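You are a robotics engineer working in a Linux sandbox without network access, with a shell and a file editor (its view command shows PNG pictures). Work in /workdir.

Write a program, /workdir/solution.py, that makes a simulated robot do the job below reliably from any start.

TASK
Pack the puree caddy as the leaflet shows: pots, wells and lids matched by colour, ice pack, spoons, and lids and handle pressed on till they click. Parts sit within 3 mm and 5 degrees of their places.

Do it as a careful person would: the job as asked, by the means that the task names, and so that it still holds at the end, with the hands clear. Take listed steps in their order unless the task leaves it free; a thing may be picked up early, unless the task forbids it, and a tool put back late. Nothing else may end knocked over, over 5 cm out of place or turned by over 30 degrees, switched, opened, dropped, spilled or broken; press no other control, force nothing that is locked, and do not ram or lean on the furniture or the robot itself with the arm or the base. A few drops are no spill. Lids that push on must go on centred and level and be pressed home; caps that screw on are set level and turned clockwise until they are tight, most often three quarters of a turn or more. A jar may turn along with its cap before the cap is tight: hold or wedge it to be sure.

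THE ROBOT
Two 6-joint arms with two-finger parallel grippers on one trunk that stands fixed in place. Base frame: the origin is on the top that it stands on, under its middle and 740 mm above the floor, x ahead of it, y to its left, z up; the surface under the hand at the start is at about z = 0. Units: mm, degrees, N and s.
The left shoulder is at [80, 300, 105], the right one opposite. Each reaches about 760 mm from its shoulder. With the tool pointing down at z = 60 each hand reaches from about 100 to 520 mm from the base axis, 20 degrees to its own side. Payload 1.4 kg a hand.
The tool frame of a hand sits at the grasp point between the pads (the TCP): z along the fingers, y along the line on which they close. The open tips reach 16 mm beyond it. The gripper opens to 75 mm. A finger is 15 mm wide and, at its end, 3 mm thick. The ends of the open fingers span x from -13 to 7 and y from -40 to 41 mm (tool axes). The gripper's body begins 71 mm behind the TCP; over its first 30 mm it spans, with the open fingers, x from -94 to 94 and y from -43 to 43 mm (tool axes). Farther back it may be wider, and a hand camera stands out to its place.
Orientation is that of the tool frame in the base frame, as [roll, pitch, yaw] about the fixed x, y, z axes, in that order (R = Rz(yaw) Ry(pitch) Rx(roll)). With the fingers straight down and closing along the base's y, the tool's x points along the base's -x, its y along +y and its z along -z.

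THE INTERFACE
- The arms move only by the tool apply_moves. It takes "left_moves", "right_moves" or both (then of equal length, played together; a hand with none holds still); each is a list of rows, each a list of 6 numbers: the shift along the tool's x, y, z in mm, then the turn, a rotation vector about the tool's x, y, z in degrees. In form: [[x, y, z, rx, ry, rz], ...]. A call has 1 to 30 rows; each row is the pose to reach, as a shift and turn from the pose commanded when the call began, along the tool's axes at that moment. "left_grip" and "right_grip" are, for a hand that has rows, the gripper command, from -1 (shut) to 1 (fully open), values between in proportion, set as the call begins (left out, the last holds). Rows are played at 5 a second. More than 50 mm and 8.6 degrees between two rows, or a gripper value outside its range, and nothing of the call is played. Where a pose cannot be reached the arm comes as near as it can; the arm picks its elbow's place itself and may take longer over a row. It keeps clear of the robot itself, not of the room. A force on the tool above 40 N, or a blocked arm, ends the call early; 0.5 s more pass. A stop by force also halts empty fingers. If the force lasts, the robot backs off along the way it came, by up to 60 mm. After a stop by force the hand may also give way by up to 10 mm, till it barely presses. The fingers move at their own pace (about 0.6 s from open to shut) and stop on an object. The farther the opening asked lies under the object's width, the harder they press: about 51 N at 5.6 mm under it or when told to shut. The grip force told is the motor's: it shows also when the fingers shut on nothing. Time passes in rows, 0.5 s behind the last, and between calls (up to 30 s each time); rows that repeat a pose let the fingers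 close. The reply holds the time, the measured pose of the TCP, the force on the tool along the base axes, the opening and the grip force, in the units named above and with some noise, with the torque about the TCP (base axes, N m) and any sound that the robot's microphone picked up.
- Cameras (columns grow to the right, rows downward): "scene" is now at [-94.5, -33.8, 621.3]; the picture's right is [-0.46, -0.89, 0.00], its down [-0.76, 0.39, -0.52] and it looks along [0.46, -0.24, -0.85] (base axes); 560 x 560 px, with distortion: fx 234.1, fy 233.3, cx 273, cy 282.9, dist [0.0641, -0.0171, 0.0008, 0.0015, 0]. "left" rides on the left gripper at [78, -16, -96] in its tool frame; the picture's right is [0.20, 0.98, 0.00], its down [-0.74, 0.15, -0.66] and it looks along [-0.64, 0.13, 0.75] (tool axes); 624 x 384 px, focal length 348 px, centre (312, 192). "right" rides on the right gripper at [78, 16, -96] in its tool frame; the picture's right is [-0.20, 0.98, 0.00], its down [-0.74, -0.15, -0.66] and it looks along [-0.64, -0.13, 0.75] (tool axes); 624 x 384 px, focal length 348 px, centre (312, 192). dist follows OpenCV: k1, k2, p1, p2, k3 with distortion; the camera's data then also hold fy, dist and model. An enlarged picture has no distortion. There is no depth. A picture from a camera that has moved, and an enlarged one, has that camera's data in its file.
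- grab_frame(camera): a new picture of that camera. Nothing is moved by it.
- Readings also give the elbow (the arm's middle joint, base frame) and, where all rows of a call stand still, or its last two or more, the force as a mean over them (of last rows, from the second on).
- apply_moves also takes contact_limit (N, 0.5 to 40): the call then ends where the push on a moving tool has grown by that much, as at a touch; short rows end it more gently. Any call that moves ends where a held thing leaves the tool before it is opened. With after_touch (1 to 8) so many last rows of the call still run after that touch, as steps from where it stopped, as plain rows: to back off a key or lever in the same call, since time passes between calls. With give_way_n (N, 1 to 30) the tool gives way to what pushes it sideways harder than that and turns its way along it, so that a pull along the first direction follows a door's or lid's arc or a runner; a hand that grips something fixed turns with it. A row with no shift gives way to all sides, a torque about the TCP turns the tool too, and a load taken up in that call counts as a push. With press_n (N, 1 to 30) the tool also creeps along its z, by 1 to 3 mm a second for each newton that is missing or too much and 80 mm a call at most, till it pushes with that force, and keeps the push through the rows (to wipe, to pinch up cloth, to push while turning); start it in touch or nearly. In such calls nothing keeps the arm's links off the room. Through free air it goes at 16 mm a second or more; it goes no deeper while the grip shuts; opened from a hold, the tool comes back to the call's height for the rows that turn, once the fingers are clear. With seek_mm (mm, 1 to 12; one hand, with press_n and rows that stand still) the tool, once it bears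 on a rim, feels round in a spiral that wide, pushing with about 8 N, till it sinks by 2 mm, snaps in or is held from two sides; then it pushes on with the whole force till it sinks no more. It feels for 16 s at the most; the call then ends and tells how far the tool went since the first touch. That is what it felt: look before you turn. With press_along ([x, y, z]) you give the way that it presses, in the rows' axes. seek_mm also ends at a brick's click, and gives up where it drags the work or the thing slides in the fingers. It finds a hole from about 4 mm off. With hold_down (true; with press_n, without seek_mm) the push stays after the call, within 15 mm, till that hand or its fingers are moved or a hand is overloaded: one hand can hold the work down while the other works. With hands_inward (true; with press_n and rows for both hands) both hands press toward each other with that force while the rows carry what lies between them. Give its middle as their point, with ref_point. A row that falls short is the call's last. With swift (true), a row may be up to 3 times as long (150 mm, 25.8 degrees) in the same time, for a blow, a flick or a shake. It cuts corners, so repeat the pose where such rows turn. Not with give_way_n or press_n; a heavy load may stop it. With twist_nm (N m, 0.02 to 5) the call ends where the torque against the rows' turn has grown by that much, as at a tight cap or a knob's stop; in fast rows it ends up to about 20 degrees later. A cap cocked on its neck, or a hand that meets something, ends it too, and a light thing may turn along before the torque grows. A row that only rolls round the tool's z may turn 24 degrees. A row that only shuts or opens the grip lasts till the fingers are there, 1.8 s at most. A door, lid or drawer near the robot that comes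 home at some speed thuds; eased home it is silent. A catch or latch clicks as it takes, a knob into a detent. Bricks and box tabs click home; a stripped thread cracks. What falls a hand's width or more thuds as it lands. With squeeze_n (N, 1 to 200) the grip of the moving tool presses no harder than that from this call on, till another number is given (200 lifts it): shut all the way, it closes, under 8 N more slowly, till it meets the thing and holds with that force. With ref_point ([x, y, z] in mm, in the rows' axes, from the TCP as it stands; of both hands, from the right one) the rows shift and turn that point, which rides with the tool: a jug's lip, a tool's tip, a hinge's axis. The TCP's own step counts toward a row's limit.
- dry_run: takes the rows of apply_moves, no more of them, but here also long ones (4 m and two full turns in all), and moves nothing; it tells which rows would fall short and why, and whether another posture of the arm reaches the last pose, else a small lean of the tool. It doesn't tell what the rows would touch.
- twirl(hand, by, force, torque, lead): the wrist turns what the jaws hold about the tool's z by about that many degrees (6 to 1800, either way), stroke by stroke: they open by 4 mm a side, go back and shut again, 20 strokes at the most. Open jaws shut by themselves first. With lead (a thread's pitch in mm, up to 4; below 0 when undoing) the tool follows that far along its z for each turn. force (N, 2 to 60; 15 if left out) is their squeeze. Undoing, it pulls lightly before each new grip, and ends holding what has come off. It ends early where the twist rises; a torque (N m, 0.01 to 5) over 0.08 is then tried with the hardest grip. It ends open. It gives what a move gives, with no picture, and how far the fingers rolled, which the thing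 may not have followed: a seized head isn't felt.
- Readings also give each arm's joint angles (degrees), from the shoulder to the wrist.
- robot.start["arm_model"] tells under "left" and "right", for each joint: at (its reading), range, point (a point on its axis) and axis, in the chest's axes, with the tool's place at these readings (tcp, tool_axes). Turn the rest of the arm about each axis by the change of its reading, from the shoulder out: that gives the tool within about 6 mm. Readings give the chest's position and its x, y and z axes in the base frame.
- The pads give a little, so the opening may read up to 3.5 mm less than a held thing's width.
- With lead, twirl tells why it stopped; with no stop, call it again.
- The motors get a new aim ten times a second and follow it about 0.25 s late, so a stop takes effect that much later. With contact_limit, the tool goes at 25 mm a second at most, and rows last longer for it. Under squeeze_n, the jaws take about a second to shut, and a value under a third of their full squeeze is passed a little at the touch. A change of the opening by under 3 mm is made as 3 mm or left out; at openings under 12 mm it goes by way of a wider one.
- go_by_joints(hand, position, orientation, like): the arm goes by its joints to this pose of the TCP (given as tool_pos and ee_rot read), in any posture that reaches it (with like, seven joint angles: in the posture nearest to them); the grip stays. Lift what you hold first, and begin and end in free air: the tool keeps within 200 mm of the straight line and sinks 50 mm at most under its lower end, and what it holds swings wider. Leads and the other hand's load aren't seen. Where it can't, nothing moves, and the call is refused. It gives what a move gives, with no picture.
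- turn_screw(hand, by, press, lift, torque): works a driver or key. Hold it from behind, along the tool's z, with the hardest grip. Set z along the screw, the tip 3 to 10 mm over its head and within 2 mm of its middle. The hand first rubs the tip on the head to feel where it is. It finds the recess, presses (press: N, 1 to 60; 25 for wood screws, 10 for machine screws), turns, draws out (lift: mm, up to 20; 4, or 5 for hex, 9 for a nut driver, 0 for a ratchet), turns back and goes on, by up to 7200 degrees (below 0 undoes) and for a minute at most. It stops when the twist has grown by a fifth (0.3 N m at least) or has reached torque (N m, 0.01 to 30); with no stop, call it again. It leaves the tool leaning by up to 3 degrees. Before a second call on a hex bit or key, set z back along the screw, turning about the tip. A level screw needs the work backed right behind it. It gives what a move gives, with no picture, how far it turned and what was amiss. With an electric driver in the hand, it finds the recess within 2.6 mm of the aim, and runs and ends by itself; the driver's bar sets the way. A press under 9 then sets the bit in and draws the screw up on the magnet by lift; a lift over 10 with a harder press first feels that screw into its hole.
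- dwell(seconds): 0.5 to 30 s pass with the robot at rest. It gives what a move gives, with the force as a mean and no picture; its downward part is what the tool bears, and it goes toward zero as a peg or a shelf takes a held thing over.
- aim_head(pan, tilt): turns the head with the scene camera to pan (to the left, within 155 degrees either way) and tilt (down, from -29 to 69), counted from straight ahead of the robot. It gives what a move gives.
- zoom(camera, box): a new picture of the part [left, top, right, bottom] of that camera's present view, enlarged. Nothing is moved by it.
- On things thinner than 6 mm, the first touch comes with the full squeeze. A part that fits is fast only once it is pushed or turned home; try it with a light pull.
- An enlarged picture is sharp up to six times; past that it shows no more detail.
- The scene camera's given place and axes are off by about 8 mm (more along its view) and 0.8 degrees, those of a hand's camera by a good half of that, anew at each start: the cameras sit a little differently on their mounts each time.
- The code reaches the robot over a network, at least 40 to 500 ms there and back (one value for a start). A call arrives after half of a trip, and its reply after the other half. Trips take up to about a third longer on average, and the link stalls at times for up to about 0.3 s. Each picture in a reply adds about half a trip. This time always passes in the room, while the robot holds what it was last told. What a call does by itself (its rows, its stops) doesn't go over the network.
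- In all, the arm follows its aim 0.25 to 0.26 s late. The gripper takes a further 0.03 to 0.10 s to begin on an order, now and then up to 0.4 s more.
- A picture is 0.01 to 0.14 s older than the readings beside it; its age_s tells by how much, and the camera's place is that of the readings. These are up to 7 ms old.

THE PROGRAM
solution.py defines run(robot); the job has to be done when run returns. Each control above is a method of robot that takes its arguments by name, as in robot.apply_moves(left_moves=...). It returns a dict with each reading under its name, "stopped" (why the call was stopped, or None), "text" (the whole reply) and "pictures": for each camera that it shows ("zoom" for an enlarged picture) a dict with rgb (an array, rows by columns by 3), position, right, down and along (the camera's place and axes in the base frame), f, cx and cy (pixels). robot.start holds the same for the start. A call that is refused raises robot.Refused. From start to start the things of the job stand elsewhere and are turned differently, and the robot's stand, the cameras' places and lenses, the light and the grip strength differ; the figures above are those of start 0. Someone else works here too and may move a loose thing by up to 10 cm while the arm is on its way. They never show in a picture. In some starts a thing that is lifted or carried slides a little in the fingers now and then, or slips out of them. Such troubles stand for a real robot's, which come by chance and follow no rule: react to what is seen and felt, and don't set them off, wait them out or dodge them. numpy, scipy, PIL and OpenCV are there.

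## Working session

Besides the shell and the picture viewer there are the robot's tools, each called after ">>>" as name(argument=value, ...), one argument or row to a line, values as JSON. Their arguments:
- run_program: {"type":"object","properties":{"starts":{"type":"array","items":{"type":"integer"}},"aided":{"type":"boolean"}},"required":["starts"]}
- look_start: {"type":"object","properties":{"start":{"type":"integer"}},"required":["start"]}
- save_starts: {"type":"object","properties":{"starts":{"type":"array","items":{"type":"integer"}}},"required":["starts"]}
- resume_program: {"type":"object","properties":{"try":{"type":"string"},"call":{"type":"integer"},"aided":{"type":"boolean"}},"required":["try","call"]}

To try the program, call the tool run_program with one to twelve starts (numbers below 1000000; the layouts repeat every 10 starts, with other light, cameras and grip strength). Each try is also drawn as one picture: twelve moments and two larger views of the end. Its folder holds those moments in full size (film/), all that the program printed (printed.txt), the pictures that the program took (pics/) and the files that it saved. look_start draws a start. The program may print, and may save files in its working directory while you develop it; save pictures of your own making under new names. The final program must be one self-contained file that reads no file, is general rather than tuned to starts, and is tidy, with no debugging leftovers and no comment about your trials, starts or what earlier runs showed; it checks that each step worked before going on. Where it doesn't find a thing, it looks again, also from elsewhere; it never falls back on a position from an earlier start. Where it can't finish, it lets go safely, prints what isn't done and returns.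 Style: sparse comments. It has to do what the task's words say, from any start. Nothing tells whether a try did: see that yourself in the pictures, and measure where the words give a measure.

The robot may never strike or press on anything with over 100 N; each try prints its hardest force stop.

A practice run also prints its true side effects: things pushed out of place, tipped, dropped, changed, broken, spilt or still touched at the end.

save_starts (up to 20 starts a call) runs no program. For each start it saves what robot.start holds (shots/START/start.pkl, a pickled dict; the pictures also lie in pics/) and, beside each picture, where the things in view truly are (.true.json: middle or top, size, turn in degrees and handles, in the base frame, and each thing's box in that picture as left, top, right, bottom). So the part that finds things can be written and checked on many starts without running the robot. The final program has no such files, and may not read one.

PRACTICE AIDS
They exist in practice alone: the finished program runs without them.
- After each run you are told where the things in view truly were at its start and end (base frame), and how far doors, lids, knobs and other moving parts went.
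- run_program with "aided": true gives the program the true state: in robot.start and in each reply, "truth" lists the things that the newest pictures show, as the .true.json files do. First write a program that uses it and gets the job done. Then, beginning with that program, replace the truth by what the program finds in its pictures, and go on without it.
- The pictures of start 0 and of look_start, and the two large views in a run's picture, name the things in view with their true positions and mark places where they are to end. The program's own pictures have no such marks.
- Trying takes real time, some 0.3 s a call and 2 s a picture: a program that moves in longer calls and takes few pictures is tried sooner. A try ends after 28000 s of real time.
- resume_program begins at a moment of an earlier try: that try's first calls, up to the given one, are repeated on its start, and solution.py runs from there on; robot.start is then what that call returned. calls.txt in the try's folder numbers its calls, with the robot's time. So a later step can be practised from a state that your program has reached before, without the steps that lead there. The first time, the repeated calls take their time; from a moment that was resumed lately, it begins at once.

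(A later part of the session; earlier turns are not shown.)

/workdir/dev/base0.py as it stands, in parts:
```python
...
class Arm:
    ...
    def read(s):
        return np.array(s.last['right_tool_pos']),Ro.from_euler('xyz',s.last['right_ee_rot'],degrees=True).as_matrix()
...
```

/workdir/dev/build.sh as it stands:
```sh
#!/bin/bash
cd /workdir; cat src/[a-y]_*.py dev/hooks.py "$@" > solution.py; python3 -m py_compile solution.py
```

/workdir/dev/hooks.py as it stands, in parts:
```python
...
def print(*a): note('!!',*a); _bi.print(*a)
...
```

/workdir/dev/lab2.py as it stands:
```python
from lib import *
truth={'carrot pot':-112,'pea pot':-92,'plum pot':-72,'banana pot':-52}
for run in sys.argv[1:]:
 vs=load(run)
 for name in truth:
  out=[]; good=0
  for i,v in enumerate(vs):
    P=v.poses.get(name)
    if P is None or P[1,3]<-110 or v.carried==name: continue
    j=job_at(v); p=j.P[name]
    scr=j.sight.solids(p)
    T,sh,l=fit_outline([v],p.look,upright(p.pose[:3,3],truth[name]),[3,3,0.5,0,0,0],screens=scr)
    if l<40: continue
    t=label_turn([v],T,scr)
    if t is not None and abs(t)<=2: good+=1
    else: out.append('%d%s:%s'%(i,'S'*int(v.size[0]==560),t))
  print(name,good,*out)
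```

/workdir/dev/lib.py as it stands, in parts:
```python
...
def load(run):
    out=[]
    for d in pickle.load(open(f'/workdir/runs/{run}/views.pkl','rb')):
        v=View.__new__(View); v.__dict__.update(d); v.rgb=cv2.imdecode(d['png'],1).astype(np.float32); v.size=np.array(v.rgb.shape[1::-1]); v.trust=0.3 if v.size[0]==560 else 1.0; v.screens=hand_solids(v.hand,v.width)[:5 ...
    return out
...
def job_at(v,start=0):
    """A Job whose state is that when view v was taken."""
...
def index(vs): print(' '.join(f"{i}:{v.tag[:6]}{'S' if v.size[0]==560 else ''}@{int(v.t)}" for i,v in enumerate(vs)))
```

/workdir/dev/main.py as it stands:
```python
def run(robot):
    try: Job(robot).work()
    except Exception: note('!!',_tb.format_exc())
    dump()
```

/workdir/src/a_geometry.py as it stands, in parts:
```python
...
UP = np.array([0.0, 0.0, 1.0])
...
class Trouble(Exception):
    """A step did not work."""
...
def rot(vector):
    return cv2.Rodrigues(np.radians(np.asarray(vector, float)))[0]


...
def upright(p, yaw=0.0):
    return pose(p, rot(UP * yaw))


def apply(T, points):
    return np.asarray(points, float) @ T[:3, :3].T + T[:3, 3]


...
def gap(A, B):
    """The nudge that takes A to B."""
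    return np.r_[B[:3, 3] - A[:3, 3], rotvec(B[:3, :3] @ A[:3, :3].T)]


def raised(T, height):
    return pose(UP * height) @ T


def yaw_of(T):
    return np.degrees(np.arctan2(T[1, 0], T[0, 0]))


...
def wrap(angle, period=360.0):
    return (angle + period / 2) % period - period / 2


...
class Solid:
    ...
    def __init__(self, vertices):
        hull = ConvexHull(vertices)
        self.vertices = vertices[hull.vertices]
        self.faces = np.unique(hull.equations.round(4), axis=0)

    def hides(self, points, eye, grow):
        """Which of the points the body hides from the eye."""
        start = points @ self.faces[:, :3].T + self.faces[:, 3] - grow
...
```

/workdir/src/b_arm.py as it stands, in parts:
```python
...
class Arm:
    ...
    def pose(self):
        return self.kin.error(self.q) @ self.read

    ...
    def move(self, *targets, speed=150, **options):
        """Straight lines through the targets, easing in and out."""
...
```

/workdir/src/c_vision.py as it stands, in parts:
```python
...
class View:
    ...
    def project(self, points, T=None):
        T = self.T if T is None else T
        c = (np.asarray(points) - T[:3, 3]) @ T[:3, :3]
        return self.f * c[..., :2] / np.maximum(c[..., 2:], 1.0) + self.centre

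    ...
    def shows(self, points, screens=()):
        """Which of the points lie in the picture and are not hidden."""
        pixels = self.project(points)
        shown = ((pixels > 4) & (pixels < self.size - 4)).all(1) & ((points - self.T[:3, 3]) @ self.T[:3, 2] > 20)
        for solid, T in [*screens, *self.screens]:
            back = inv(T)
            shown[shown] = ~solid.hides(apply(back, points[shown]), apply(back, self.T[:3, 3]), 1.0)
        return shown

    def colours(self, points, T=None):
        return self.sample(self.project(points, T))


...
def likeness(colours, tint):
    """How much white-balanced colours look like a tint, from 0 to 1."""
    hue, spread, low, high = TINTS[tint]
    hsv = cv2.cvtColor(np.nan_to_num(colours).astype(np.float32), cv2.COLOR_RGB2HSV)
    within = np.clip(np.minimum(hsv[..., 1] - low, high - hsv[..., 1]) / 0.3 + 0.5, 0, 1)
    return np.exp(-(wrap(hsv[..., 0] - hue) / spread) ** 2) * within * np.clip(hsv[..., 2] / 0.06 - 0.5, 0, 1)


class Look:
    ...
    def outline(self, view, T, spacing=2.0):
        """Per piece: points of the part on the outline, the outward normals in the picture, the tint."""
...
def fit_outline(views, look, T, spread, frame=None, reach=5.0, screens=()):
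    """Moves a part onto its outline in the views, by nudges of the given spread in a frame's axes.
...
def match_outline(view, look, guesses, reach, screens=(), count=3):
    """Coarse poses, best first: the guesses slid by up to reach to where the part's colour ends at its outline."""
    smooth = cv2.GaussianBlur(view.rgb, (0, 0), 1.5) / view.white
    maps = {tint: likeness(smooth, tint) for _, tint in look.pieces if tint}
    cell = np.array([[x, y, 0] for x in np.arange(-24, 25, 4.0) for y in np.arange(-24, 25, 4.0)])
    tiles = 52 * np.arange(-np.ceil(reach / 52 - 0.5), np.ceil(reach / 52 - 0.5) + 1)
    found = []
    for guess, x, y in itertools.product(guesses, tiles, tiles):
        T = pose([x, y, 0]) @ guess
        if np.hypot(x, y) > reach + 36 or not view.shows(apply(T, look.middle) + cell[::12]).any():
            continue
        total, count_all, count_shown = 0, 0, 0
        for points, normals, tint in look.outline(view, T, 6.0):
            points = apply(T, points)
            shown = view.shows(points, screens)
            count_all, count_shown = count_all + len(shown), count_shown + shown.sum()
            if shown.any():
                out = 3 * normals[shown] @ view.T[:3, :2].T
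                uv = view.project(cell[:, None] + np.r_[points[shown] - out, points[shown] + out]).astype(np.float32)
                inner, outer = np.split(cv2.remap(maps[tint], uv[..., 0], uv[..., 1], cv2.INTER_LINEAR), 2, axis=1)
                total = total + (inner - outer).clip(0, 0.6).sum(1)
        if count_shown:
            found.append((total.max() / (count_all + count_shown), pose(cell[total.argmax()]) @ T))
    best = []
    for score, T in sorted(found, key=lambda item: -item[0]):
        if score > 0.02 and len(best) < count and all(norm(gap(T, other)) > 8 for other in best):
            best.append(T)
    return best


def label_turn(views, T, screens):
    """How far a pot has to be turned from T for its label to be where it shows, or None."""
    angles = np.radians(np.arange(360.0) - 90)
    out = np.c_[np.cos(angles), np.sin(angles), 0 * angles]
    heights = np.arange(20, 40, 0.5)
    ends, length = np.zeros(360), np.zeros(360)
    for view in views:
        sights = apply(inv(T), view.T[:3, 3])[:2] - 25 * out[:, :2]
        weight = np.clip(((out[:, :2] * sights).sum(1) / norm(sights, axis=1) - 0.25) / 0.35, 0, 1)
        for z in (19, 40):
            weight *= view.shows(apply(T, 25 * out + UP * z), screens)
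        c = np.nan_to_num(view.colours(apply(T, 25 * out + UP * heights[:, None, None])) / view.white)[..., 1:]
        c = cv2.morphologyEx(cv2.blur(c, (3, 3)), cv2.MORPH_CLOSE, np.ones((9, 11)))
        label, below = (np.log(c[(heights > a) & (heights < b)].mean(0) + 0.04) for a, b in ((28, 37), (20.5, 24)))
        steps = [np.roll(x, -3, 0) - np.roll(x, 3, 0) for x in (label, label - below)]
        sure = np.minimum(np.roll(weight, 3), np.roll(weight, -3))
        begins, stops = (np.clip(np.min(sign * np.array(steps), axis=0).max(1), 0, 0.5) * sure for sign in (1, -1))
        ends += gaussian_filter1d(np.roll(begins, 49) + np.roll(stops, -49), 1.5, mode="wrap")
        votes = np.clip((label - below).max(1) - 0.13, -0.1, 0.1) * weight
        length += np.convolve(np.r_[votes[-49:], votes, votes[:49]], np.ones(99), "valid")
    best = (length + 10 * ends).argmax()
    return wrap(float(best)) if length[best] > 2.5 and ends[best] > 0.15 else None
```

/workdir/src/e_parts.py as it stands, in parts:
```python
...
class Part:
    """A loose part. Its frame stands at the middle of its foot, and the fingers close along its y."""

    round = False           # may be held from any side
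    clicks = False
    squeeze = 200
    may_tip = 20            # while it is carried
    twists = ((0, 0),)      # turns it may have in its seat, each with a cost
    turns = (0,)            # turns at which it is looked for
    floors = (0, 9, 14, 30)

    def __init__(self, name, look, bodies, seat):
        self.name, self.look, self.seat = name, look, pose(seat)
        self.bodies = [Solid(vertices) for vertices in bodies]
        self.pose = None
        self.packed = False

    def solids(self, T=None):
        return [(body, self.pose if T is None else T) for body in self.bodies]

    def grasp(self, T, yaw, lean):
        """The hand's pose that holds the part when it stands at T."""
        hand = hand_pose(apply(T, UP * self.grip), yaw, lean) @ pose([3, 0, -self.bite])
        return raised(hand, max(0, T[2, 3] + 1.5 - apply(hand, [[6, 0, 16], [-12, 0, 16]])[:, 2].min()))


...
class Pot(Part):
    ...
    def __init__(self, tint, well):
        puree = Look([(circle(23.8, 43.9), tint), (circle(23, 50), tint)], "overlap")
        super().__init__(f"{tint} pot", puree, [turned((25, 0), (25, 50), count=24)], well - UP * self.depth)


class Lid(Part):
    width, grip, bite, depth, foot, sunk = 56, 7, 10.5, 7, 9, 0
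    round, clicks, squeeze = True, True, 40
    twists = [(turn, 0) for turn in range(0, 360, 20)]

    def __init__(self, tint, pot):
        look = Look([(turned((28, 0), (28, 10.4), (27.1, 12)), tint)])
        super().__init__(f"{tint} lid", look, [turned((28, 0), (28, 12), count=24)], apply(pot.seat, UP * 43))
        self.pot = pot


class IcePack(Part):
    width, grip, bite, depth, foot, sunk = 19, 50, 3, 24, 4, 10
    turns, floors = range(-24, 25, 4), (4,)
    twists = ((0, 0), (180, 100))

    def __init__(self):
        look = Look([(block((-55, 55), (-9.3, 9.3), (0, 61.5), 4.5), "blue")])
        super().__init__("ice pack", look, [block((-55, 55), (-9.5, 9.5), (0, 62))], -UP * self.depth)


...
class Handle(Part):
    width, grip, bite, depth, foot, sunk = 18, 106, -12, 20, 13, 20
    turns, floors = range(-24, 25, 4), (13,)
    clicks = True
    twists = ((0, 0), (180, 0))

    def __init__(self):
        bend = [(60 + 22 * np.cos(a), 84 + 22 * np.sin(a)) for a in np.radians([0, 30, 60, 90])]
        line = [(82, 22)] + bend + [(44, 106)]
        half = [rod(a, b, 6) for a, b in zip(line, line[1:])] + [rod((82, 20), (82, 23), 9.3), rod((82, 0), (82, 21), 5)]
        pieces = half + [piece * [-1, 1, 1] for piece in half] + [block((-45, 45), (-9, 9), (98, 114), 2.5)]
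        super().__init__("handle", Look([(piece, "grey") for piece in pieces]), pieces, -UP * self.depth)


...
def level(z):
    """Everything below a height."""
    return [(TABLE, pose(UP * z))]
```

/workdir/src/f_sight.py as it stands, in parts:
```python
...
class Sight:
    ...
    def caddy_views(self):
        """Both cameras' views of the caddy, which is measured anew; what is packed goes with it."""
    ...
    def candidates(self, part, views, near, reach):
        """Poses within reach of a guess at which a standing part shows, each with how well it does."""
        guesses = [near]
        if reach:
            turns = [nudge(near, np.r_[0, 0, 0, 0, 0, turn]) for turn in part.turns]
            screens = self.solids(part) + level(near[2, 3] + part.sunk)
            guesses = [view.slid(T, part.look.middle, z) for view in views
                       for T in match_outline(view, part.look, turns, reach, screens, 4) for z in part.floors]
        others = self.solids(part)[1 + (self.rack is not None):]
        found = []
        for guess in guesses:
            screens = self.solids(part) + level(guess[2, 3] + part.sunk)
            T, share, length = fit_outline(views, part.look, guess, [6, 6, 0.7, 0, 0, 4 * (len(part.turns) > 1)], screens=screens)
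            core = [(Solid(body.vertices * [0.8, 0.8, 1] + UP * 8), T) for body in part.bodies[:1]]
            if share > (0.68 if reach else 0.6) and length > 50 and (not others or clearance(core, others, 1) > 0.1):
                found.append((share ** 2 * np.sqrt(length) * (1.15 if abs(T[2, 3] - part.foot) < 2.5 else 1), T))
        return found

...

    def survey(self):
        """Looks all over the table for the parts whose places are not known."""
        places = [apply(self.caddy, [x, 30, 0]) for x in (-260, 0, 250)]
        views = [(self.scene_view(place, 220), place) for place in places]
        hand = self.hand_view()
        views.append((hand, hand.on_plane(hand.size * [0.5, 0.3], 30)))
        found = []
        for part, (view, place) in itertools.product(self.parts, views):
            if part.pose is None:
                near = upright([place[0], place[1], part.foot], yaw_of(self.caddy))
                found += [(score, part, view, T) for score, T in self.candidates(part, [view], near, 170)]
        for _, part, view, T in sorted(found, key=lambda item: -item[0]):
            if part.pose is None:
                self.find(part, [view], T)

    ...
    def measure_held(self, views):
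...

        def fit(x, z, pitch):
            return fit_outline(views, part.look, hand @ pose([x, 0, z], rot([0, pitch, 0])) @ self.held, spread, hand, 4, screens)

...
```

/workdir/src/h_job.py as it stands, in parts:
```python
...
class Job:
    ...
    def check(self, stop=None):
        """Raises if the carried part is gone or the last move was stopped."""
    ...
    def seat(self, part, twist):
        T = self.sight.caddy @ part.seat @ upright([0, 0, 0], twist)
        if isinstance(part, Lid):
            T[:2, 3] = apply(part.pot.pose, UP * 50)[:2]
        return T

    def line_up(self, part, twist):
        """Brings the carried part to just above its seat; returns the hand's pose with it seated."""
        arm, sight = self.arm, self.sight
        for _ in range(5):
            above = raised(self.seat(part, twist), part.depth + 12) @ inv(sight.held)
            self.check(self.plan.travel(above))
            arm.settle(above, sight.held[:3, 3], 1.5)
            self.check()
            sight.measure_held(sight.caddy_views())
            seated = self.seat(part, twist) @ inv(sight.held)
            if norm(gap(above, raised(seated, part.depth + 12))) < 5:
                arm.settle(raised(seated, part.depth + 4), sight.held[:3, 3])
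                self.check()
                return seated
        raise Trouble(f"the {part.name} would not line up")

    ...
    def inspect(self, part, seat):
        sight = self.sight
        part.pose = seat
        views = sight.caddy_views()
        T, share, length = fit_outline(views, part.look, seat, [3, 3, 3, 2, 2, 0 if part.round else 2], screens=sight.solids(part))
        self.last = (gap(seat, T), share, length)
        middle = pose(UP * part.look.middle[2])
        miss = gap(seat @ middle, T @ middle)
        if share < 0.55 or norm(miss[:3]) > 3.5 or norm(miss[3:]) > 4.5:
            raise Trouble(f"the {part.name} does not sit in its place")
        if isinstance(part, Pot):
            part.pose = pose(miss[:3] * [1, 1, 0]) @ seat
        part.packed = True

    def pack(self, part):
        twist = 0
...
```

View /workdir/pics/a.png

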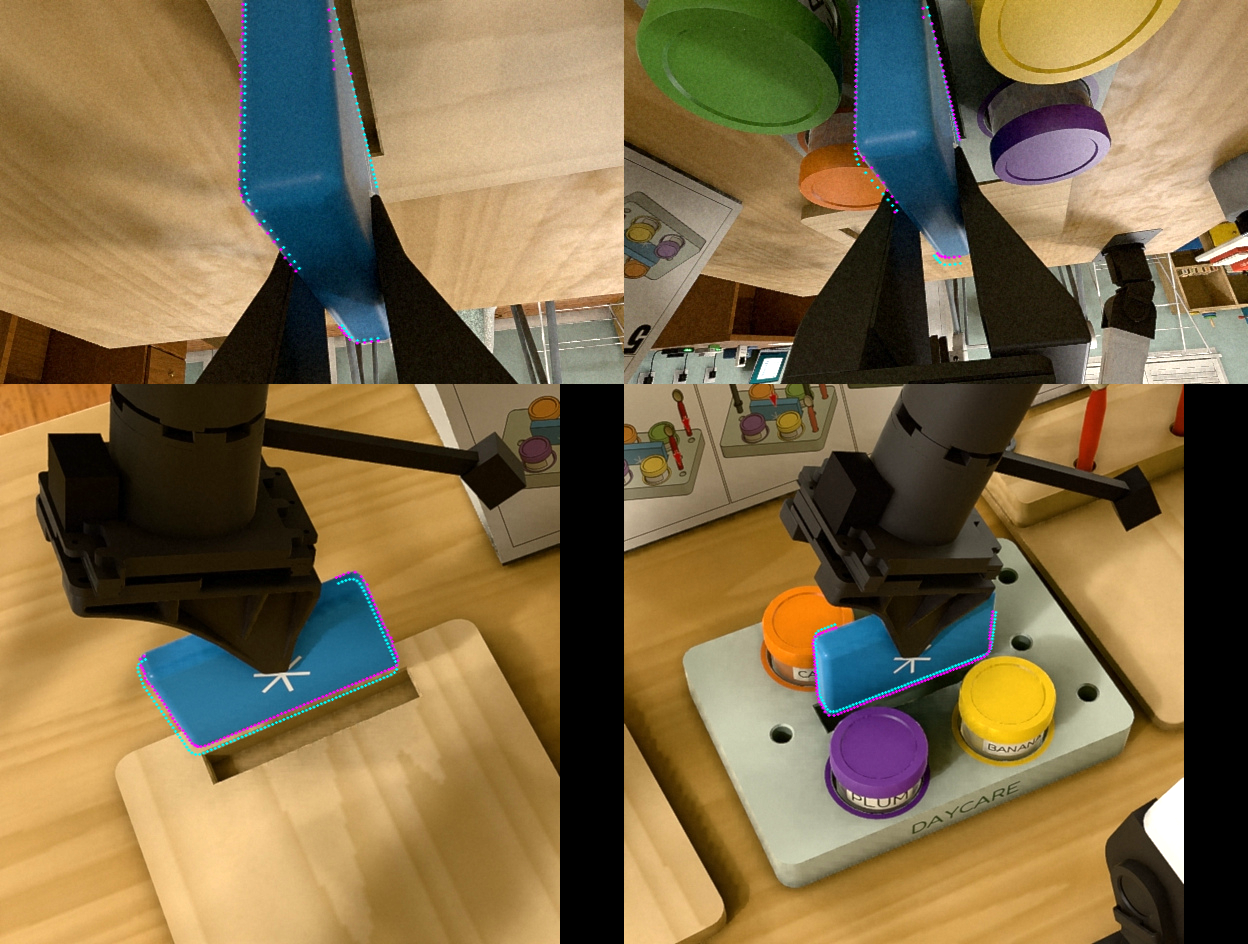

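```bash
cd /workdir && python3 - <<'E'
s=open('src/c_vision.py').read()
i=s.index('def label_turn')
s=s[:i]+'''def filled(views, look, T, screens):
    """How much the inside of a part's outline has the part's colour, from 0 to 1."""
    alike = [[0]]
    for view, (vertices, tint) in itertools.product(views, look.pieces):
        points = apply(T, (vertices + vertices.mean(0)) / 2)
        points = points[view.shows(points, screens)]
        if tint and len(points):
            alike += list(likeness(view.colours(points[None]) / view.white, tint))
    return np.concatenate(alike).mean()


def label_votes(view, T, screens):
    """For each degree that a pot may be turned from T: how well its label's ends show, and its lower edge."""
    angles = np.radians(np.arange(360.0) - 90)
    out = np.c_[np.cos(angles), np.sin(angles), 0 * angles]
    heights = np.arange(21, 40, 0.5)
    sights = apply(inv(T), view.T[:3, 3])[:2] - 25 * out[:, :2]
    weight = np.clip(((out[:, :2] * sights).sum(1) / norm(sights, axis=1) - 0.25) / 0.35, 0, 1)
    for z in (20, 40):
        weight *= view.shows(apply(T, 25 * out + UP * z), screens)
    c = np.nan_to_num(view.colours(apply(T, 25 * out + UP * heights[:, None, None])) / view.white)[..., 1:]
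    c = np.log(cv2.morphologyEx(cv2.blur(c, (3, 2)), cv2.MORPH_CLOSE, np.ones((7, 15))) + 0.04)
    label, below = c[14:33].mean(0), c[:6].mean(0)
    steps = np.array([np.roll(x, -3, 0) - np.roll(x, 3, 0) for x in (label, label - below)])
    sure = np.minimum(np.roll(weight, 3), np.roll(weight, -3))
    begins, stops = (np.clip((sign * steps).min(0).max(1), 0, 0.5) * sure for sign in (1, -1))
    edge = np.clip((c[8:19] - c[2:13]).max((0, 2)) - 0.16, -0.1, 0.1) * weight
    return np.array([gaussian_filter1d(np.roll(begins, 49) + np.roll(stops, -49), 1.5, mode="wrap"),
                     np.convolve(np.r_[edge[-49:], edge, edge[:49]], np.ones(99), "valid")])

'''
open('src/c_vision.py','w').write(s)

s=open('src/e_parts.py').read()
s=s.replace('''well - UP * self.depth)

''','''well - UP * self.depth)
        self.votes = 0

    def read_label(self, views, screens):
        """Turns the pose to where the label has shown so far; returns that turn, or None if it has not shown."""
        self.votes = ends, edge = 0.8 * self.votes + sum(label_votes(view, self.pose, screens) for view in views)
        best = (edge + 10 * ends).argmax()
        if edge[best] < 2.5 or ends[best] < 0.15:
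            return None
        self.pose, self.votes = self.pose @ upright([0, 0, 0], best), np.roll(self.votes, -best, 1)
        return wrap(best)

''')
s=s.replace("    may_tip = 20            # while it is carried\n","    may_tip = 20            # while it is carried\n    aside = 0               # how far toward the cameras it hovers off its seat\n")
s=s.replace("    round, clicks, squeeze = True, True, 40\n","    round, clicks, squeeze, aside = True, True, 40, 12\n")
s=s.replace('''    clicks = True
    twists = ((0, 0), (180, 0))''','''    clicks = True
    twists = ((0, 0), (180, 30))''')
open('src/e_parts.py','w').write(s)

s=open('src/f_sight.py').read()
i=s.index('        others = self.solids(part)[1 +'); j=s.index('    def survey')
s=s[:i]+'''        others = [other.pose[:3, 3] for other in self.parts if other is not part and other.pose is not None]
        found = []
        for guess in guesses:
            screens = self.solids(part) + level(guess[2, 3] + part.sunk)
            if reach and filled(views, part.look, guess, screens) < 0.25:
                continue
            T, share, length = fit_outline(views, part.look, guess, [6, 6, 0.7, 0, 0, 4 * (len(part.turns) > 1)], screens=screens)
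            if share > (0.68 if reach else 0.6) and length > 50 and all(norm(T[:3, 3] - p) > 40 for p in others):
                found.append((share ** 2 * np.sqrt(length) * (1.15 if abs(T[2, 3] - part.foot) < 2.5 else 1), T))
        return found

    def find(self, part, views, near, reach=0):
        """Looks for a standing part within reach of a guess, and keeps its pose if it is there."""
        found = self.candidates(part, views, near, reach)
        if found:
            before, part.pose = part.pose, max(found, key=lambda item: item[0])[1]
            if isinstance(part, Pot):
                part.votes *= before is not None and norm(gap(before, part.pose)) < 7
                part.read_label(views, self.solids(part))
            if isinstance(part, Handle) and self.rack is None:
                self.rack = part.pose
        return bool(found)

'''+s[j:]
i=s.index('        def fit(x, z, pitch)')
s=s[:i]+'''        def fit(x, z, pitch, reach=4):
            return fit_outline(views, part.look, hand @ pose([x, 0, z], rot([0, pitch, 0])) @ self.held, spread, hand, reach, screens)

        T, share, length = max(fit(0, 0, 0, 2), fit(0, 0, 0), key=lambda fit: fit[1])
        if share < 0.8 or norm(gap(T, hand @ self.held)) > 2.5:
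            fits = [fit(*guess) for guess in itertools.product((0, -6, 6), (0, 6, 12, -6), (0, -7, 7, -14, 14, -22, 22))]
            T, share, length = max(fits + [(T, share, length)], key=lambda fit: fit[1] * fit[2])
        if share < 0.55 or length < 50:
            raise Trouble(f"the {part.name} does not show in the fingers")
        part.pose = T
        if isinstance(part, Pot):
            part.read_label(views, screens)
        self.held = inv(hand) @ part.pose

'''
open('src/f_sight.py','w').write(s)

s=open('src/h_job.py').read()
s=s.replace('''        for _ in range(5):
            above = raised(self.seat(part, twist), part.depth + 12) @ inv(sight.held)
''','''        hover = pose([-part.aside, 0, part.depth + 12])
        for _ in range(5):
            above = hover @ self.seat(part, twist) @ inv(sight.held)
''')
s=s.replace('''            if norm(gap(above, raised(seated, part.depth + 12))) < 5:
''','''            if norm(gap(above, hover @ seated)) < 5:
                if part.aside:
                    self.check(arm.move(raised(seated, part.depth + 8)))
''')
s=s.replace('''        part.pose = seat
        views = sight.caddy_views()
''','''        part.pose = seat
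        views = sight.caddy_views()
''')
s=s.replace('''        if isinstance(part, Pot):
            part.pose = pose(miss[:3] * [1, 1, 0]) @ seat
''','''        if isinstance(part, Pot):
            part.pose = pose(miss[:3] * [1, 1, 0]) @ seat
            turn = part.read_label(views, sight.solids(part))
            self.last += (turn,)
''')
open('src/h_job.py','w').write(s)

s=open('dev/lab2.py').read()
s=s.replace("t=label_turn([v],T,scr)","p.pose=T; t=p.read_label([v],scr)")
open('dev/lab2.py','w').write(s)
E
cd dev; python3 lab2.py 011_start0 012_start0 012_start1; cat > t.py <<'E'
from lib import *
import time
for run in ('012_start0','012_start1'):
  vs=load(run)
  idx=[i for i,v in enumerate(vs) if v.tag in('survey','<listcomp>')][:8]
  for k in (idx[:4],idx[4:8]):
    j=job_at(vs[k[0]]); s=j.sight
    if k[0]==idx[0]:
        for p in s.parts: p.pose=None
    else:
        for p,q in zip(s.parts,prev): p.pose=q
    it=iter([vs[i] for i in k])
    def sv(*a):
        v=next(it)
        if v.size[0]==560: v.screens=j.arm.solids()
        return v
    s.scene_view=sv; s.hand_view=sv
    t=time.time(); s.survey(); prev=[p.pose for p in s.parts]
    print(round(time.time()-t),*[p.name[:3]+p.name[-1]+str(None if p.pose is None else np.r_[p.pose[:3,3],yaw_of(p.pose)].round().astype(int).tolist()).replace(' ','') for p in s.parts])
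E
python3 t.py
```

```text
carrot pot 2 20S:None 22S:None 23:None
pea pot 8
plum pot 12 45:None
banana pot 15 47S:None
carrot pot 5 28S:None
pea pot 7 31S:None
plum pot 13 22S:None 25:None
banana pot 15 49S:None 53:None 58S:None
carrot pot 4 26S:None 28S:None
pea pot 9 31S:None
plum pot 7
banana pot 5
27 cart[312,68,13,-91] peat[234,-34,14,-91] plut[318,-28,12,-71] bant[228,62,14,-51] orad[235,-529,9,-91] gredNone purdNone yeld[320,-529,9,-91] icek[416,24,4,-86] farn[391,-523,11,-91] neanNone hane[431,-481,13,-90]
2 cart[312,68,13,-91] peat[234,-34,14,-91] plut[318,-28,12,-71] bant[228,62,14,-51] orad[235,-529,9,-91] gred[320,-433,9,-91] purd[235,-433,9,-91] yeld[320,-529,9,-91] icek[416,24,4,-86] farn[391,-523,11,-91] nean[390,-442,11,-91] hane[431,-481,13,-90]
25 cart[339,57,14,-113] peat[258,-43,14,-92] plut[343,-38,13,-72] bant[254,53,14,-52] orad[246,-530,9,-95] gredNone purdNone yeld[331,-530,9,-95] icek[441,13,4,-87] farnNone neanNone haneNone
28 cart[339,57,14,-113] peat[258,-43,14,-92] plut[343,-38,13,-72] bant[254,53,14,-52] orad[246,-530,9,-95] gred[331,-434,9,-95] purd[246,-434,9,-95] yeld[331,-530,9,-95] icek[441,13,4,-87] farn[402,-443,11,-95] nean[402,-524,11,-95] hane[442,-482,13,-91]
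```

```bash
cd /workdir/dev; python3 -c "
import cProfile,pstats
cProfile.run(open('t.py').read().replace(\"('012_start0','012_start1')\",\"('012_start1',)\"),'/tmp/p')
pstats.Stats('/tmp/p').sort_stats('cumtime').print_stats(16)" | cut -c1-130 | tail -24
```

```text
         56910380 function calls (56892783 primitive calls) in 68.217 seconds

   Ordered by: cumulative time
   List reduced from 2667 to 16 due to restriction <16>

   ncalls  tottime  percall  cumtime  percall filename:lineno(function)
    548/1    0.021    0.000   68.218   68.218 {built-in method builtins.exec}
        2    0.001    0.001   67.622   33.811 <string>:876(survey)
       82    0.027    0.000   67.559    0.824 <string>:845(candidates)
       68    1.856    0.027   60.725    0.893 <string>:492(match_outline)
    71614    4.237    0.000   40.722    0.001 <string>:374(shows)
  1031234   15.547    0.000   21.928    0.000 <string>:126(hides)
    69367    7.052    0.000   16.291    0.000 <string>:408(outline)
  2342622    5.620    0.000    6.030    0.000 <string>:45(apply)
      299    0.141    0.000    5.733    0.019 <string>:462(fit_outline)
  4101683    5.573    0.000    5.573    0.000 {method 'reduce' of 'numpy.ufunc' objects}
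     1196    0.361    0.000    4.655    0.004 <string>:433(edge_points)
   258454    3.745    0.000    3.774    0.000 <string>:355(project)
  1821763    0.622    0.000    3.504    0.000 {method 'max' of 'numpy.ndarray' objects}
  1031242    0.367    0.000    1.938    0.000 {method 'min' of 'numpy.ndarray' objects}
```

```bash
cd /workdir && python3 - <<'E'
s=open('src/c_vision.py').read()
old=s[s.index("        for solid, T in [*screens, *self.screens]:"):s.index("    def colours")]
s=s.replace(old,'''        eye = self.T[:3, 3]
        screens = [*screens, *self.screens]
        if screens and shown.any():
            rays = (points[shown] - eye) / norm(points[shown] - eye, axis=1, keepdims=True)
            middles = np.array([T[:3] @ solid.middle for solid, T in screens]) - eye
            misses = (middles ** 2).sum(1) - ((middles @ rays.T).max(1).clip(0)) ** 2
            for (solid, T), miss in zip(screens, misses):
                if miss < (solid.radius + 2) ** 2:
                    shown[shown] = ~solid.hides((points[shown] - T[:3, 3]) @ T[:3, :3], (eye - T[:3, 3]) @ T[:3, :3], 1.0)
        return shown

''')
old=s[s.index("    smooth = cv2.GaussianBlur(view.rgb"):s.index("    best = []\n    for score, T in sorted(found")]
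s=s.replace(old,'''    alike = likeness(cv2.GaussianBlur(view.rgb, (0, 0), 1.5) / view.white, look.pieces[0][1])
    cell = np.array([[x, y, 0] for x in np.arange(-24, 25, 4.0) for y in np.arange(-24, 25, 4.0)])
    tiles = 52 * np.arange(-np.ceil(reach / 52 - 0.5), np.ceil(reach / 52 - 0.5) + 1)
    found = []
    for guess, x, y in itertools.product(guesses, tiles, tiles):
        T = pose([x, y, 0]) @ guess
        if np.hypot(x, y) > reach + 36 or not view.shows(apply(T, look.middle) + cell[::12]).any():
            continue
        points, normals = (np.vstack(column) for column in list(zip(*look.outline(view, T, 6.0)))[:2])
        points = apply(T, points)
        shown = view.shows(points, screens)
        if shown.any():
            out = 3 * normals[shown] @ view.T[:3, :2].T
            uv = view.project(cell[:, None] + np.r_[points[shown] - out, points[shown] + out]).astype(np.float32)
            inner, outer = np.split(cv2.remap(alike, uv[..., 0], uv[..., 1], cv2.INTER_LINEAR), 2, axis=1)
            total = (inner - outer).clip(0, 0.6).sum(1)
            found.append((total.max() / (len(shown) + shown.sum()), pose(cell[total.argmax()]) @ T))
''')
open('src/c_vision.py','w').write(s)
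s=open('src/a_geometry.py').read()
s=s.replace('''        self.faces = np.unique(hull.equations.round(4), axis=0)
''','''        self.faces = np.unique(hull.equations.round(4), axis=0)
        self.middle = np.r_[(vertices.min(0) + vertices.max(0)) / 2, 1]
        self.radius = norm(vertices - self.middle[:3], axis=1).max()
''')
open('src/a_geometry.py','w').write(s)
s=open('src/e_parts.py').read()
s=s.replace("range(-24, 25, 4), (4,)","range(-18, 19, 6), (4,)").replace("range(-24, 25, 4), (13,)","range(-12, 13, 4), (13,)")
open('src/e_parts.py','w').write(s)
E
cd dev; python3 t.py && cd .. && dev/build.sh dev/main.py
```

```text
8 cart[312,68,13,-91] peat[234,-34,14,-91] plut[318,-28,12,-71] bant[228,62,14,-51] orad[235,-529,9,-91] gredNone purdNone yeld[320,-529,9,-91] icek[416,24,4,-87] farn[391,-523,11,-91] neanNone hane[431,-481,13,-90]
1 cart[312,68,13,-91] peat[234,-34,14,-91] plut[318,-28,12,-71] bant[228,62,14,-51] orad[235,-529,9,-91] gred[320,-433,9,-91] purd[235,-433,9,-91] yeld[320,-529,9,-91] icek[416,24,4,-87] farn[391,-523,11,-91] nean[390,-442,11,-91] hane[431,-481,13,-90]
9 cart[339,57,14,-113] peat[258,-43,14,-92] plut[343,-38,13,-72] bant[254,53,14,-52] orad[246,-530,9,-95] gredNone purdNone yeld[331,-530,9,-95] icek[441,13,4,-87] farnNone neanNone haneNone
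7 cart[339,57,14,-113] peat[258,-43,14,-92] plut[343,-38,13,-72] bant[254,53,14,-52] orad[246,-530,9,-95] gred[331,-434,9,-95] purd[246,-434,9,-95] yeld[331,-530,9,-95] icek[441,13,4,-87] farn[402,-443,11,-95] nean[402,-524,11,-95] hane[442,-482,13,-91]
```

```bash
cd /workdir && cat > dev/sum.py <<'E'
import sys,glob,re
for d in sorted(glob.glob(f'/workdir/runs/{sys.argv[1]}*')):
    try: L=open(d+'/notes.txt').read().split('\n')
    except Exception: print(d,'no notes'); continue
    print('#',d.split('/')[-1],L[0][5:90]); part=''; ins=[]
    for k,l in enumerate(L):
        if ' == ' in l: part=l.split(' == ')[1].split(' [')[0]
        if '!!' in l and 'Traceback' not in l:
            if 'moved' in l and not 'None' in l:
                v=[float(x) for x in re.findall(r'\[(.*?)\]',l)[0].split(',')]
                if max(map(abs,v))<8: continue
            print(l[:5]+part[:8]+l[7:].replace('stopped in row','row').replace('; the commanded pose is now the measured one','').replace(' (right hand)','')[:170])
        if 'Traceback' in l: print('TRACE',L[-2][:150],[x.strip()[19:] for x in L[k:] if 'File' in x][-2:])
        if 'inspect' in l and '[' in l:
            v=[float(x) for x in re.findall(r'\[(.*?)\]',l)[0].split(',')]; r=l.split('] ')[1].split()
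            if max(map(abs,v))>1.8 or float(r[0])<.8 or (len(r)>2 and r[2]!='None' and abs(float(r[2]))>2): print(l[:5]+part[:8],l[5:])
E
```

```text
(no output)
```

>>> run_program(
  starts=[1,2,3,5],
)

```text
start 1: the program ran to its end; ended at 529 s after 459 calls; force stops 0; side effects: none; picture: runs/013_start1/film.png
truly, at the start (base frame, mm): puree caddy middle [279.0, -237.0, 15.0], turned -95.0 degrees; carrot puree pot middle [330.0, 59.0, 39.0], turned -112.0 degrees; pea puree pot middle [250.0, -41.0, 39.0], turned -92.0 degrees; plum puree pot middle [335.0, -37.0, 39.0], turned -72.0 degrees; banana puree pot middle [245.0, 55.0, 39.0], turned -52.0 degrees; ice pack middle [432.0, 16.0, 35.0], turned -87.0 degrees; feeding spoon middle [395.0, -440.0, 71.0], turned -90.0 degrees; feeding spoon middle [395.0, -520.0, 71.0], turned -90.0 degrees; orange pot lid middle [240.0, -528.0, 15.0], turned -90.0 degrees; green pot lid middle [325.0, -432.0, 15.0], turned -90.0 degrees; purple pot lid middle [240.0, -432.0, 15.0], turned -90.0 degrees; yellow pot lid middle [325.0, -528.0, 15.0], turned -90.0 degrees; caddy handle middle [437.0, -480.0, 70.0], turned -90.0 degrees; right caddy parts board middle [325.0, -480.0, 17.0], turned -90.0 degrees; small laundry bin middle [305.0, -735.0, 38.0], turned -90.0 degrees; orange t-shirt middle [317.0, -742.0, 33.0], its own corners (two of the hem, then the upper outer ends) [[262.0, -773.0, 6.0], [273.0, -707.0, 6.0], [298.0, -658.0, 8.0], [345.0, -766.0, 5.0]], the middle of its top edge [317.0, -680.0, 31.0], 21% lying open
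truly, at the end (base frame, mm): puree caddy middle [279.0, -238.0, 15.0], turned -95.0 degrees; carrot puree pot middle [331.0, -200.0, 31.0], turned -94.0 degrees; pea puree pot middle [324.0, -283.0, 31.0], turned -95.0 degrees; plum puree pot middle [231.0, -192.0, 31.0], turned -95.0 degrees; banana puree pot middle [225.0, -276.0, 31.0], turned -94.0 degrees; ice pack middle [279.0, -237.0, 37.0], turned -95.0 degrees; feeding spoon middle [322.0, -341.0, 66.0], turned -90.0 degrees; feeding spoon middle [395.0, -520.0, 71.0], turned -90.0 degrees; orange pot lid middle [331.0, -200.0, 55.0], turned -50.0 degrees; green pot lid middle [324.0, -283.0, 55.0], turned -90.0 degrees; purple pot lid middle [231.0, -192.0, 55.0], turned -10.0 degrees; yellow pot lid middle [225.0, -276.0, 55.0], turned -110.0 degrees; caddy handle middle [437.0, -480.0, 70.0], turned -90.0 degrees; right caddy parts board middle [325.0, -480.0, 17.0], turned -90.0 degrees; puree caddy leaflet middle [587.0, -229.0, 133.0], turned -90.0 degrees; left caddy parts board middle [332.0, 11.0, 7.0], turned -87.0 degrees
the banana pot slipped out of the fingers
there is no room to take the near spoon
there is no room to take the near spoon
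there is no room to take the near spoon
there is no room to take the near spoon

start 2: the program ran to its end; ended at 990 s after 839 calls; force stops 0; side effects: caddy spoon1 is still touched; picture: runs/013_start2/film.png
truly, at the start (base frame, mm): puree caddy middle [288.0, -231.0, 15.0], turned -93.0 degrees; carrot puree pot middle [324.0, 58.0, 39.0], turned -115.0 degrees; pea puree pot middle [239.0, -38.0, 39.0], turned -95.0 degrees; plum puree pot middle [324.0, -38.0, 39.0], turned -75.0 degrees; banana puree pot middle [239.0, 58.0, 39.0], turned -55.0 degrees; ice pack middle [424.0, 10.0, 35.0], turned -90.0 degrees; feeding spoon middle [399.0, -448.0, 71.0], turned -95.0 degrees; feeding spoon middle [392.0, -528.0, 71.0], turned -95.0 degrees; orange pot lid middle [237.0, -522.0, 15.0], turned -95.0 degrees; green pot lid middle [330.0, -434.0, 15.0], turned -95.0 degrees; purple pot lid middle [245.0, -427.0, 15.0], turned -95.0 degrees; yellow pot lid middle [321.0, -530.0, 15.0], turned -95.0 degrees; caddy handle middle [437.0, -492.0, 70.0], turned -95.0 degrees; right caddy parts board middle [326.0, -482.0, 17.0], turned -95.0 degrees; small laundry bin middle [305.0, -735.0, 38.0], turned -90.0 degrees; orange t-shirt middle [317.0, -742.0, 33.0], its own corners (two of the hem, then the upper outer ends) [[262.0, -773.0, 6.0], [273.0, -707.0, 6.0], [298.0, -658.0, 8.0], [345.0, -766.0, 5.0]], the middle of its top edge [317.0, -680.0, 31.0], 21% lying open
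truly, at the end (base frame, mm): puree caddy middle [344.0, -227.0, 15.0], turned -90.0 degrees; carrot puree pot middle [394.0, -186.0, 31.0], turned -90.0 degrees; pea puree pot middle [395.0, -270.0, 31.0], turned -90.0 degrees; plum puree pot middle [294.0, -185.0, 31.0], turned -91.0 degrees; banana puree pot middle [295.0, -269.0, 31.0], turned -90.0 degrees; ice pack middle [344.0, -227.0, 37.0], turned -90.0 degrees; feeding spoon middle [393.0, -324.0, 100.0], turned -96.0 degrees; orange pot lid middle [394.0, -186.0, 55.0], turned -53.0 degrees; green pot lid middle [395.0, -270.0, 55.0], turned -70.0 degrees; purple pot lid middle [294.0, -185.0, 55.0], turned -33.0 degrees; yellow pot lid middle [295.0, -269.0, 55.0], turned -71.0 degrees; caddy handle middle [437.0, -492.0, 70.0], turned -95.0 degrees; right caddy parts board middle [326.0, -482.0, 17.0], turned -95.0 degrees; puree caddy leaflet middle [582.0, -160.0, 133.0], turned -90.0 degrees; left caddy parts board middle [324.0, 10.0, 7.0], turned -90.0 degrees; small laundry bin middle [305.0, -735.0, 38.0], turned -90.0 degrees
the far spoon would not go home
the far spoon would not go home
the far spoon would not go home
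the far spoon would not go home

start 3: the program ran to its end; ended at 823 s after 548 calls; force stops 0; side effects: none; picture: runs/013_start3/film.png
truly, at the start (base frame, mm): puree caddy middle [266.0, -226.0, 15.0], turned -88.0 degrees; carrot puree pot middle [330.0, 77.0, 39.0], turned -110.0 degrees; pea puree pot middle [253.0, -26.0, 39.0], turned -90.0 degrees; plum puree pot middle [338.0, -19.0, 39.0], turned -70.0 degrees; banana puree pot middle [245.0, 70.0, 39.0], turned -50.0 degrees; ice pack middle [434.0, 37.0, 35.0], turned -85.0 degrees; feeding spoon middle [375.0, -442.0, 71.0], turned -87.0 degrees; feeding spoon middle [379.0, -522.0, 71.0], turned -87.0 degrees; orange pot lid middle [225.0, -539.0, 15.0], turned -87.0 degrees; green pot lid middle [304.0, -438.0, 15.0], turned -87.0 degrees; purple pot lid middle [220.0, -443.0, 15.0], turned -87.0 degrees; yellow pot lid middle [310.0, -534.0, 15.0], turned -87.0 degrees; caddy handle middle [419.0, -480.0, 70.0], turned -87.0 degrees; right caddy parts board middle [307.0, -486.0, 17.0], turned -87.0 degrees; small laundry bin middle [305.0, -735.0, 38.0], turned -90.0 degrees; orange t-shirt middle [317.0, -742.0, 33.0], its own corners (two of the hem, then the upper outer ends) [[262.0, -773.0, 6.0], [273.0, -707.0, 6.0], [298.0, -658.0, 8.0], [345.0, -766.0, 5.0]], the middle of its top edge [317.0, -680.0, 31.0], 21% lying open
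truly, at the end (base frame, mm): puree caddy middle [267.0, -226.0, 15.0], turned -88.0 degrees; carrot puree pot middle [316.0, -181.0, 31.0], turned -89.0 degrees; pea puree pot middle [318.0, -267.0, 31.0], turned -89.0 degrees; plum puree pot middle [214.0, -186.0, 31.0], turned -89.0 degrees; banana puree pot middle [217.0, -269.0, 31.0], turned -89.0 degrees; ice pack middle [266.0, -226.0, 37.0], turned -88.0 degrees; feeding spoon middle [217.0, -327.0, 66.0], turned -88.0 degrees; feeding spoon middle [321.0, -323.0, 66.0], turned -87.0 degrees; orange pot lid middle [316.0, -181.0, 55.0], turned -27.0 degrees; green pot lid middle [318.0, -267.0, 55.0], turned -67.0 degrees; purple pot lid middle [214.0, -186.0, 55.0], turned -27.0 degrees; yellow pot lid middle [217.0, -269.0, 55.0], turned -106.0 degrees; caddy handle middle [267.0, -226.0, 67.0], turned -89.0 degrees; right caddy parts board middle [307.0, -486.0, 17.0], turned -87.0 degrees; small laundry bin middle [305.0, -735.0, 38.0], turned -90.0 degrees; orange t-shirt middle [317.0, -742.0, 33.0], its own corners (two of the hem, then the upper outer ends) [[262.0, -773.0, 6.0], [273.0, -707.0, 6.0], [298.0, -658.0, 8.0], [345.0, -766.0, 5.0]], the middle of its top edge [317.0, -680.0, 31.0], 21% lying open

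start 5: the program ran to its end; ended at 750 s after 523 calls; force stops 0; side effects: none; picture: runs/013_start5/film.png
truly, at the start (base frame, mm): puree caddy middle [284.0, -240.0, 15.0], turned -93.0 degrees; carrot puree pot middle [329.0, 63.0, 39.0], turned -112.0 degrees; pea puree pot middle [249.0, -37.0, 39.0], turned -92.0 degrees; plum puree pot middle [333.0, -33.0, 39.0], turned -72.0 degrees; banana puree pot middle [244.0, 59.0, 39.0], turned -52.0 degrees; ice pack middle [431.0, 20.0, 35.0], turned -87.0 degrees; feeding spoon middle [397.0, -448.0, 71.0], turned -89.0 degrees; feeding spoon middle [398.0, -528.0, 71.0], turned -89.0 degrees; orange pot lid middle [244.0, -539.0, 15.0], turned -89.0 degrees; green pot lid middle [327.0, -442.0, 15.0], turned -89.0 degrees; purple pot lid middle [242.0, -443.0, 15.0], turned -89.0 degrees; yellow pot lid middle [329.0, -537.0, 15.0], turned -89.0 degrees; caddy handle middle [440.0, -487.0, 70.0], turned -89.0 degrees; right caddy parts board middle [328.0, -490.0, 17.0], turned -89.0 degrees; small laundry bin middle [305.0, -735.0, 38.0], turned -90.0 degrees; orange t-shirt middle [317.0, -742.0, 33.0], its own corners (two of the hem, then the upper outer ends) [[262.0, -773.0, 6.0], [273.0, -707.0, 6.0], [298.0, -658.0, 8.0], [345.0, -766.0, 5.0]], the middle of its top edge [317.0, -680.0, 31.0], 21% lying open
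truly, at the end (base frame, mm): puree caddy middle [284.0, -240.0, 15.0], turned -93.0 degrees; carrot puree pot middle [335.0, -201.0, 31.0], turned -93.0 degrees; pea puree pot middle [332.0, -285.0, 31.0], turned -93.0 degrees; plum puree pot middle [235.0, -196.0, 31.0], turned -93.0 degrees; banana puree pot middle [231.0, -280.0, 31.0], turned -92.0 degrees; ice pack middle [284.0, -241.0, 37.0], turned -93.0 degrees; feeding spoon middle [227.0, -337.0, 66.0], turned -90.0 degrees; feeding spoon middle [331.0, -342.0, 66.0], turned -93.0 degrees; orange pot lid middle [335.0, -201.0, 55.0], turned -65.0 degrees; green pot lid middle [332.0, -285.0, 55.0], turned -69.0 degrees; purple pot lid middle [235.0, -196.0, 55.0], turned -9.0 degrees; yellow pot lid middle [231.0, -280.0, 55.0], turned -108.0 degrees; caddy handle middle [284.0, -240.0, 67.0], turned -93.0 degrees; left caddy parts board middle [331.0, 15.0, 7.0], turned -87.0 degrees; right caddy parts board middle [328.0, -490.0, 17.0], turned -89.0 degrees; puree caddy leaflet middle [594.0, -135.0, 133.0], turned -90.0 degrees
```

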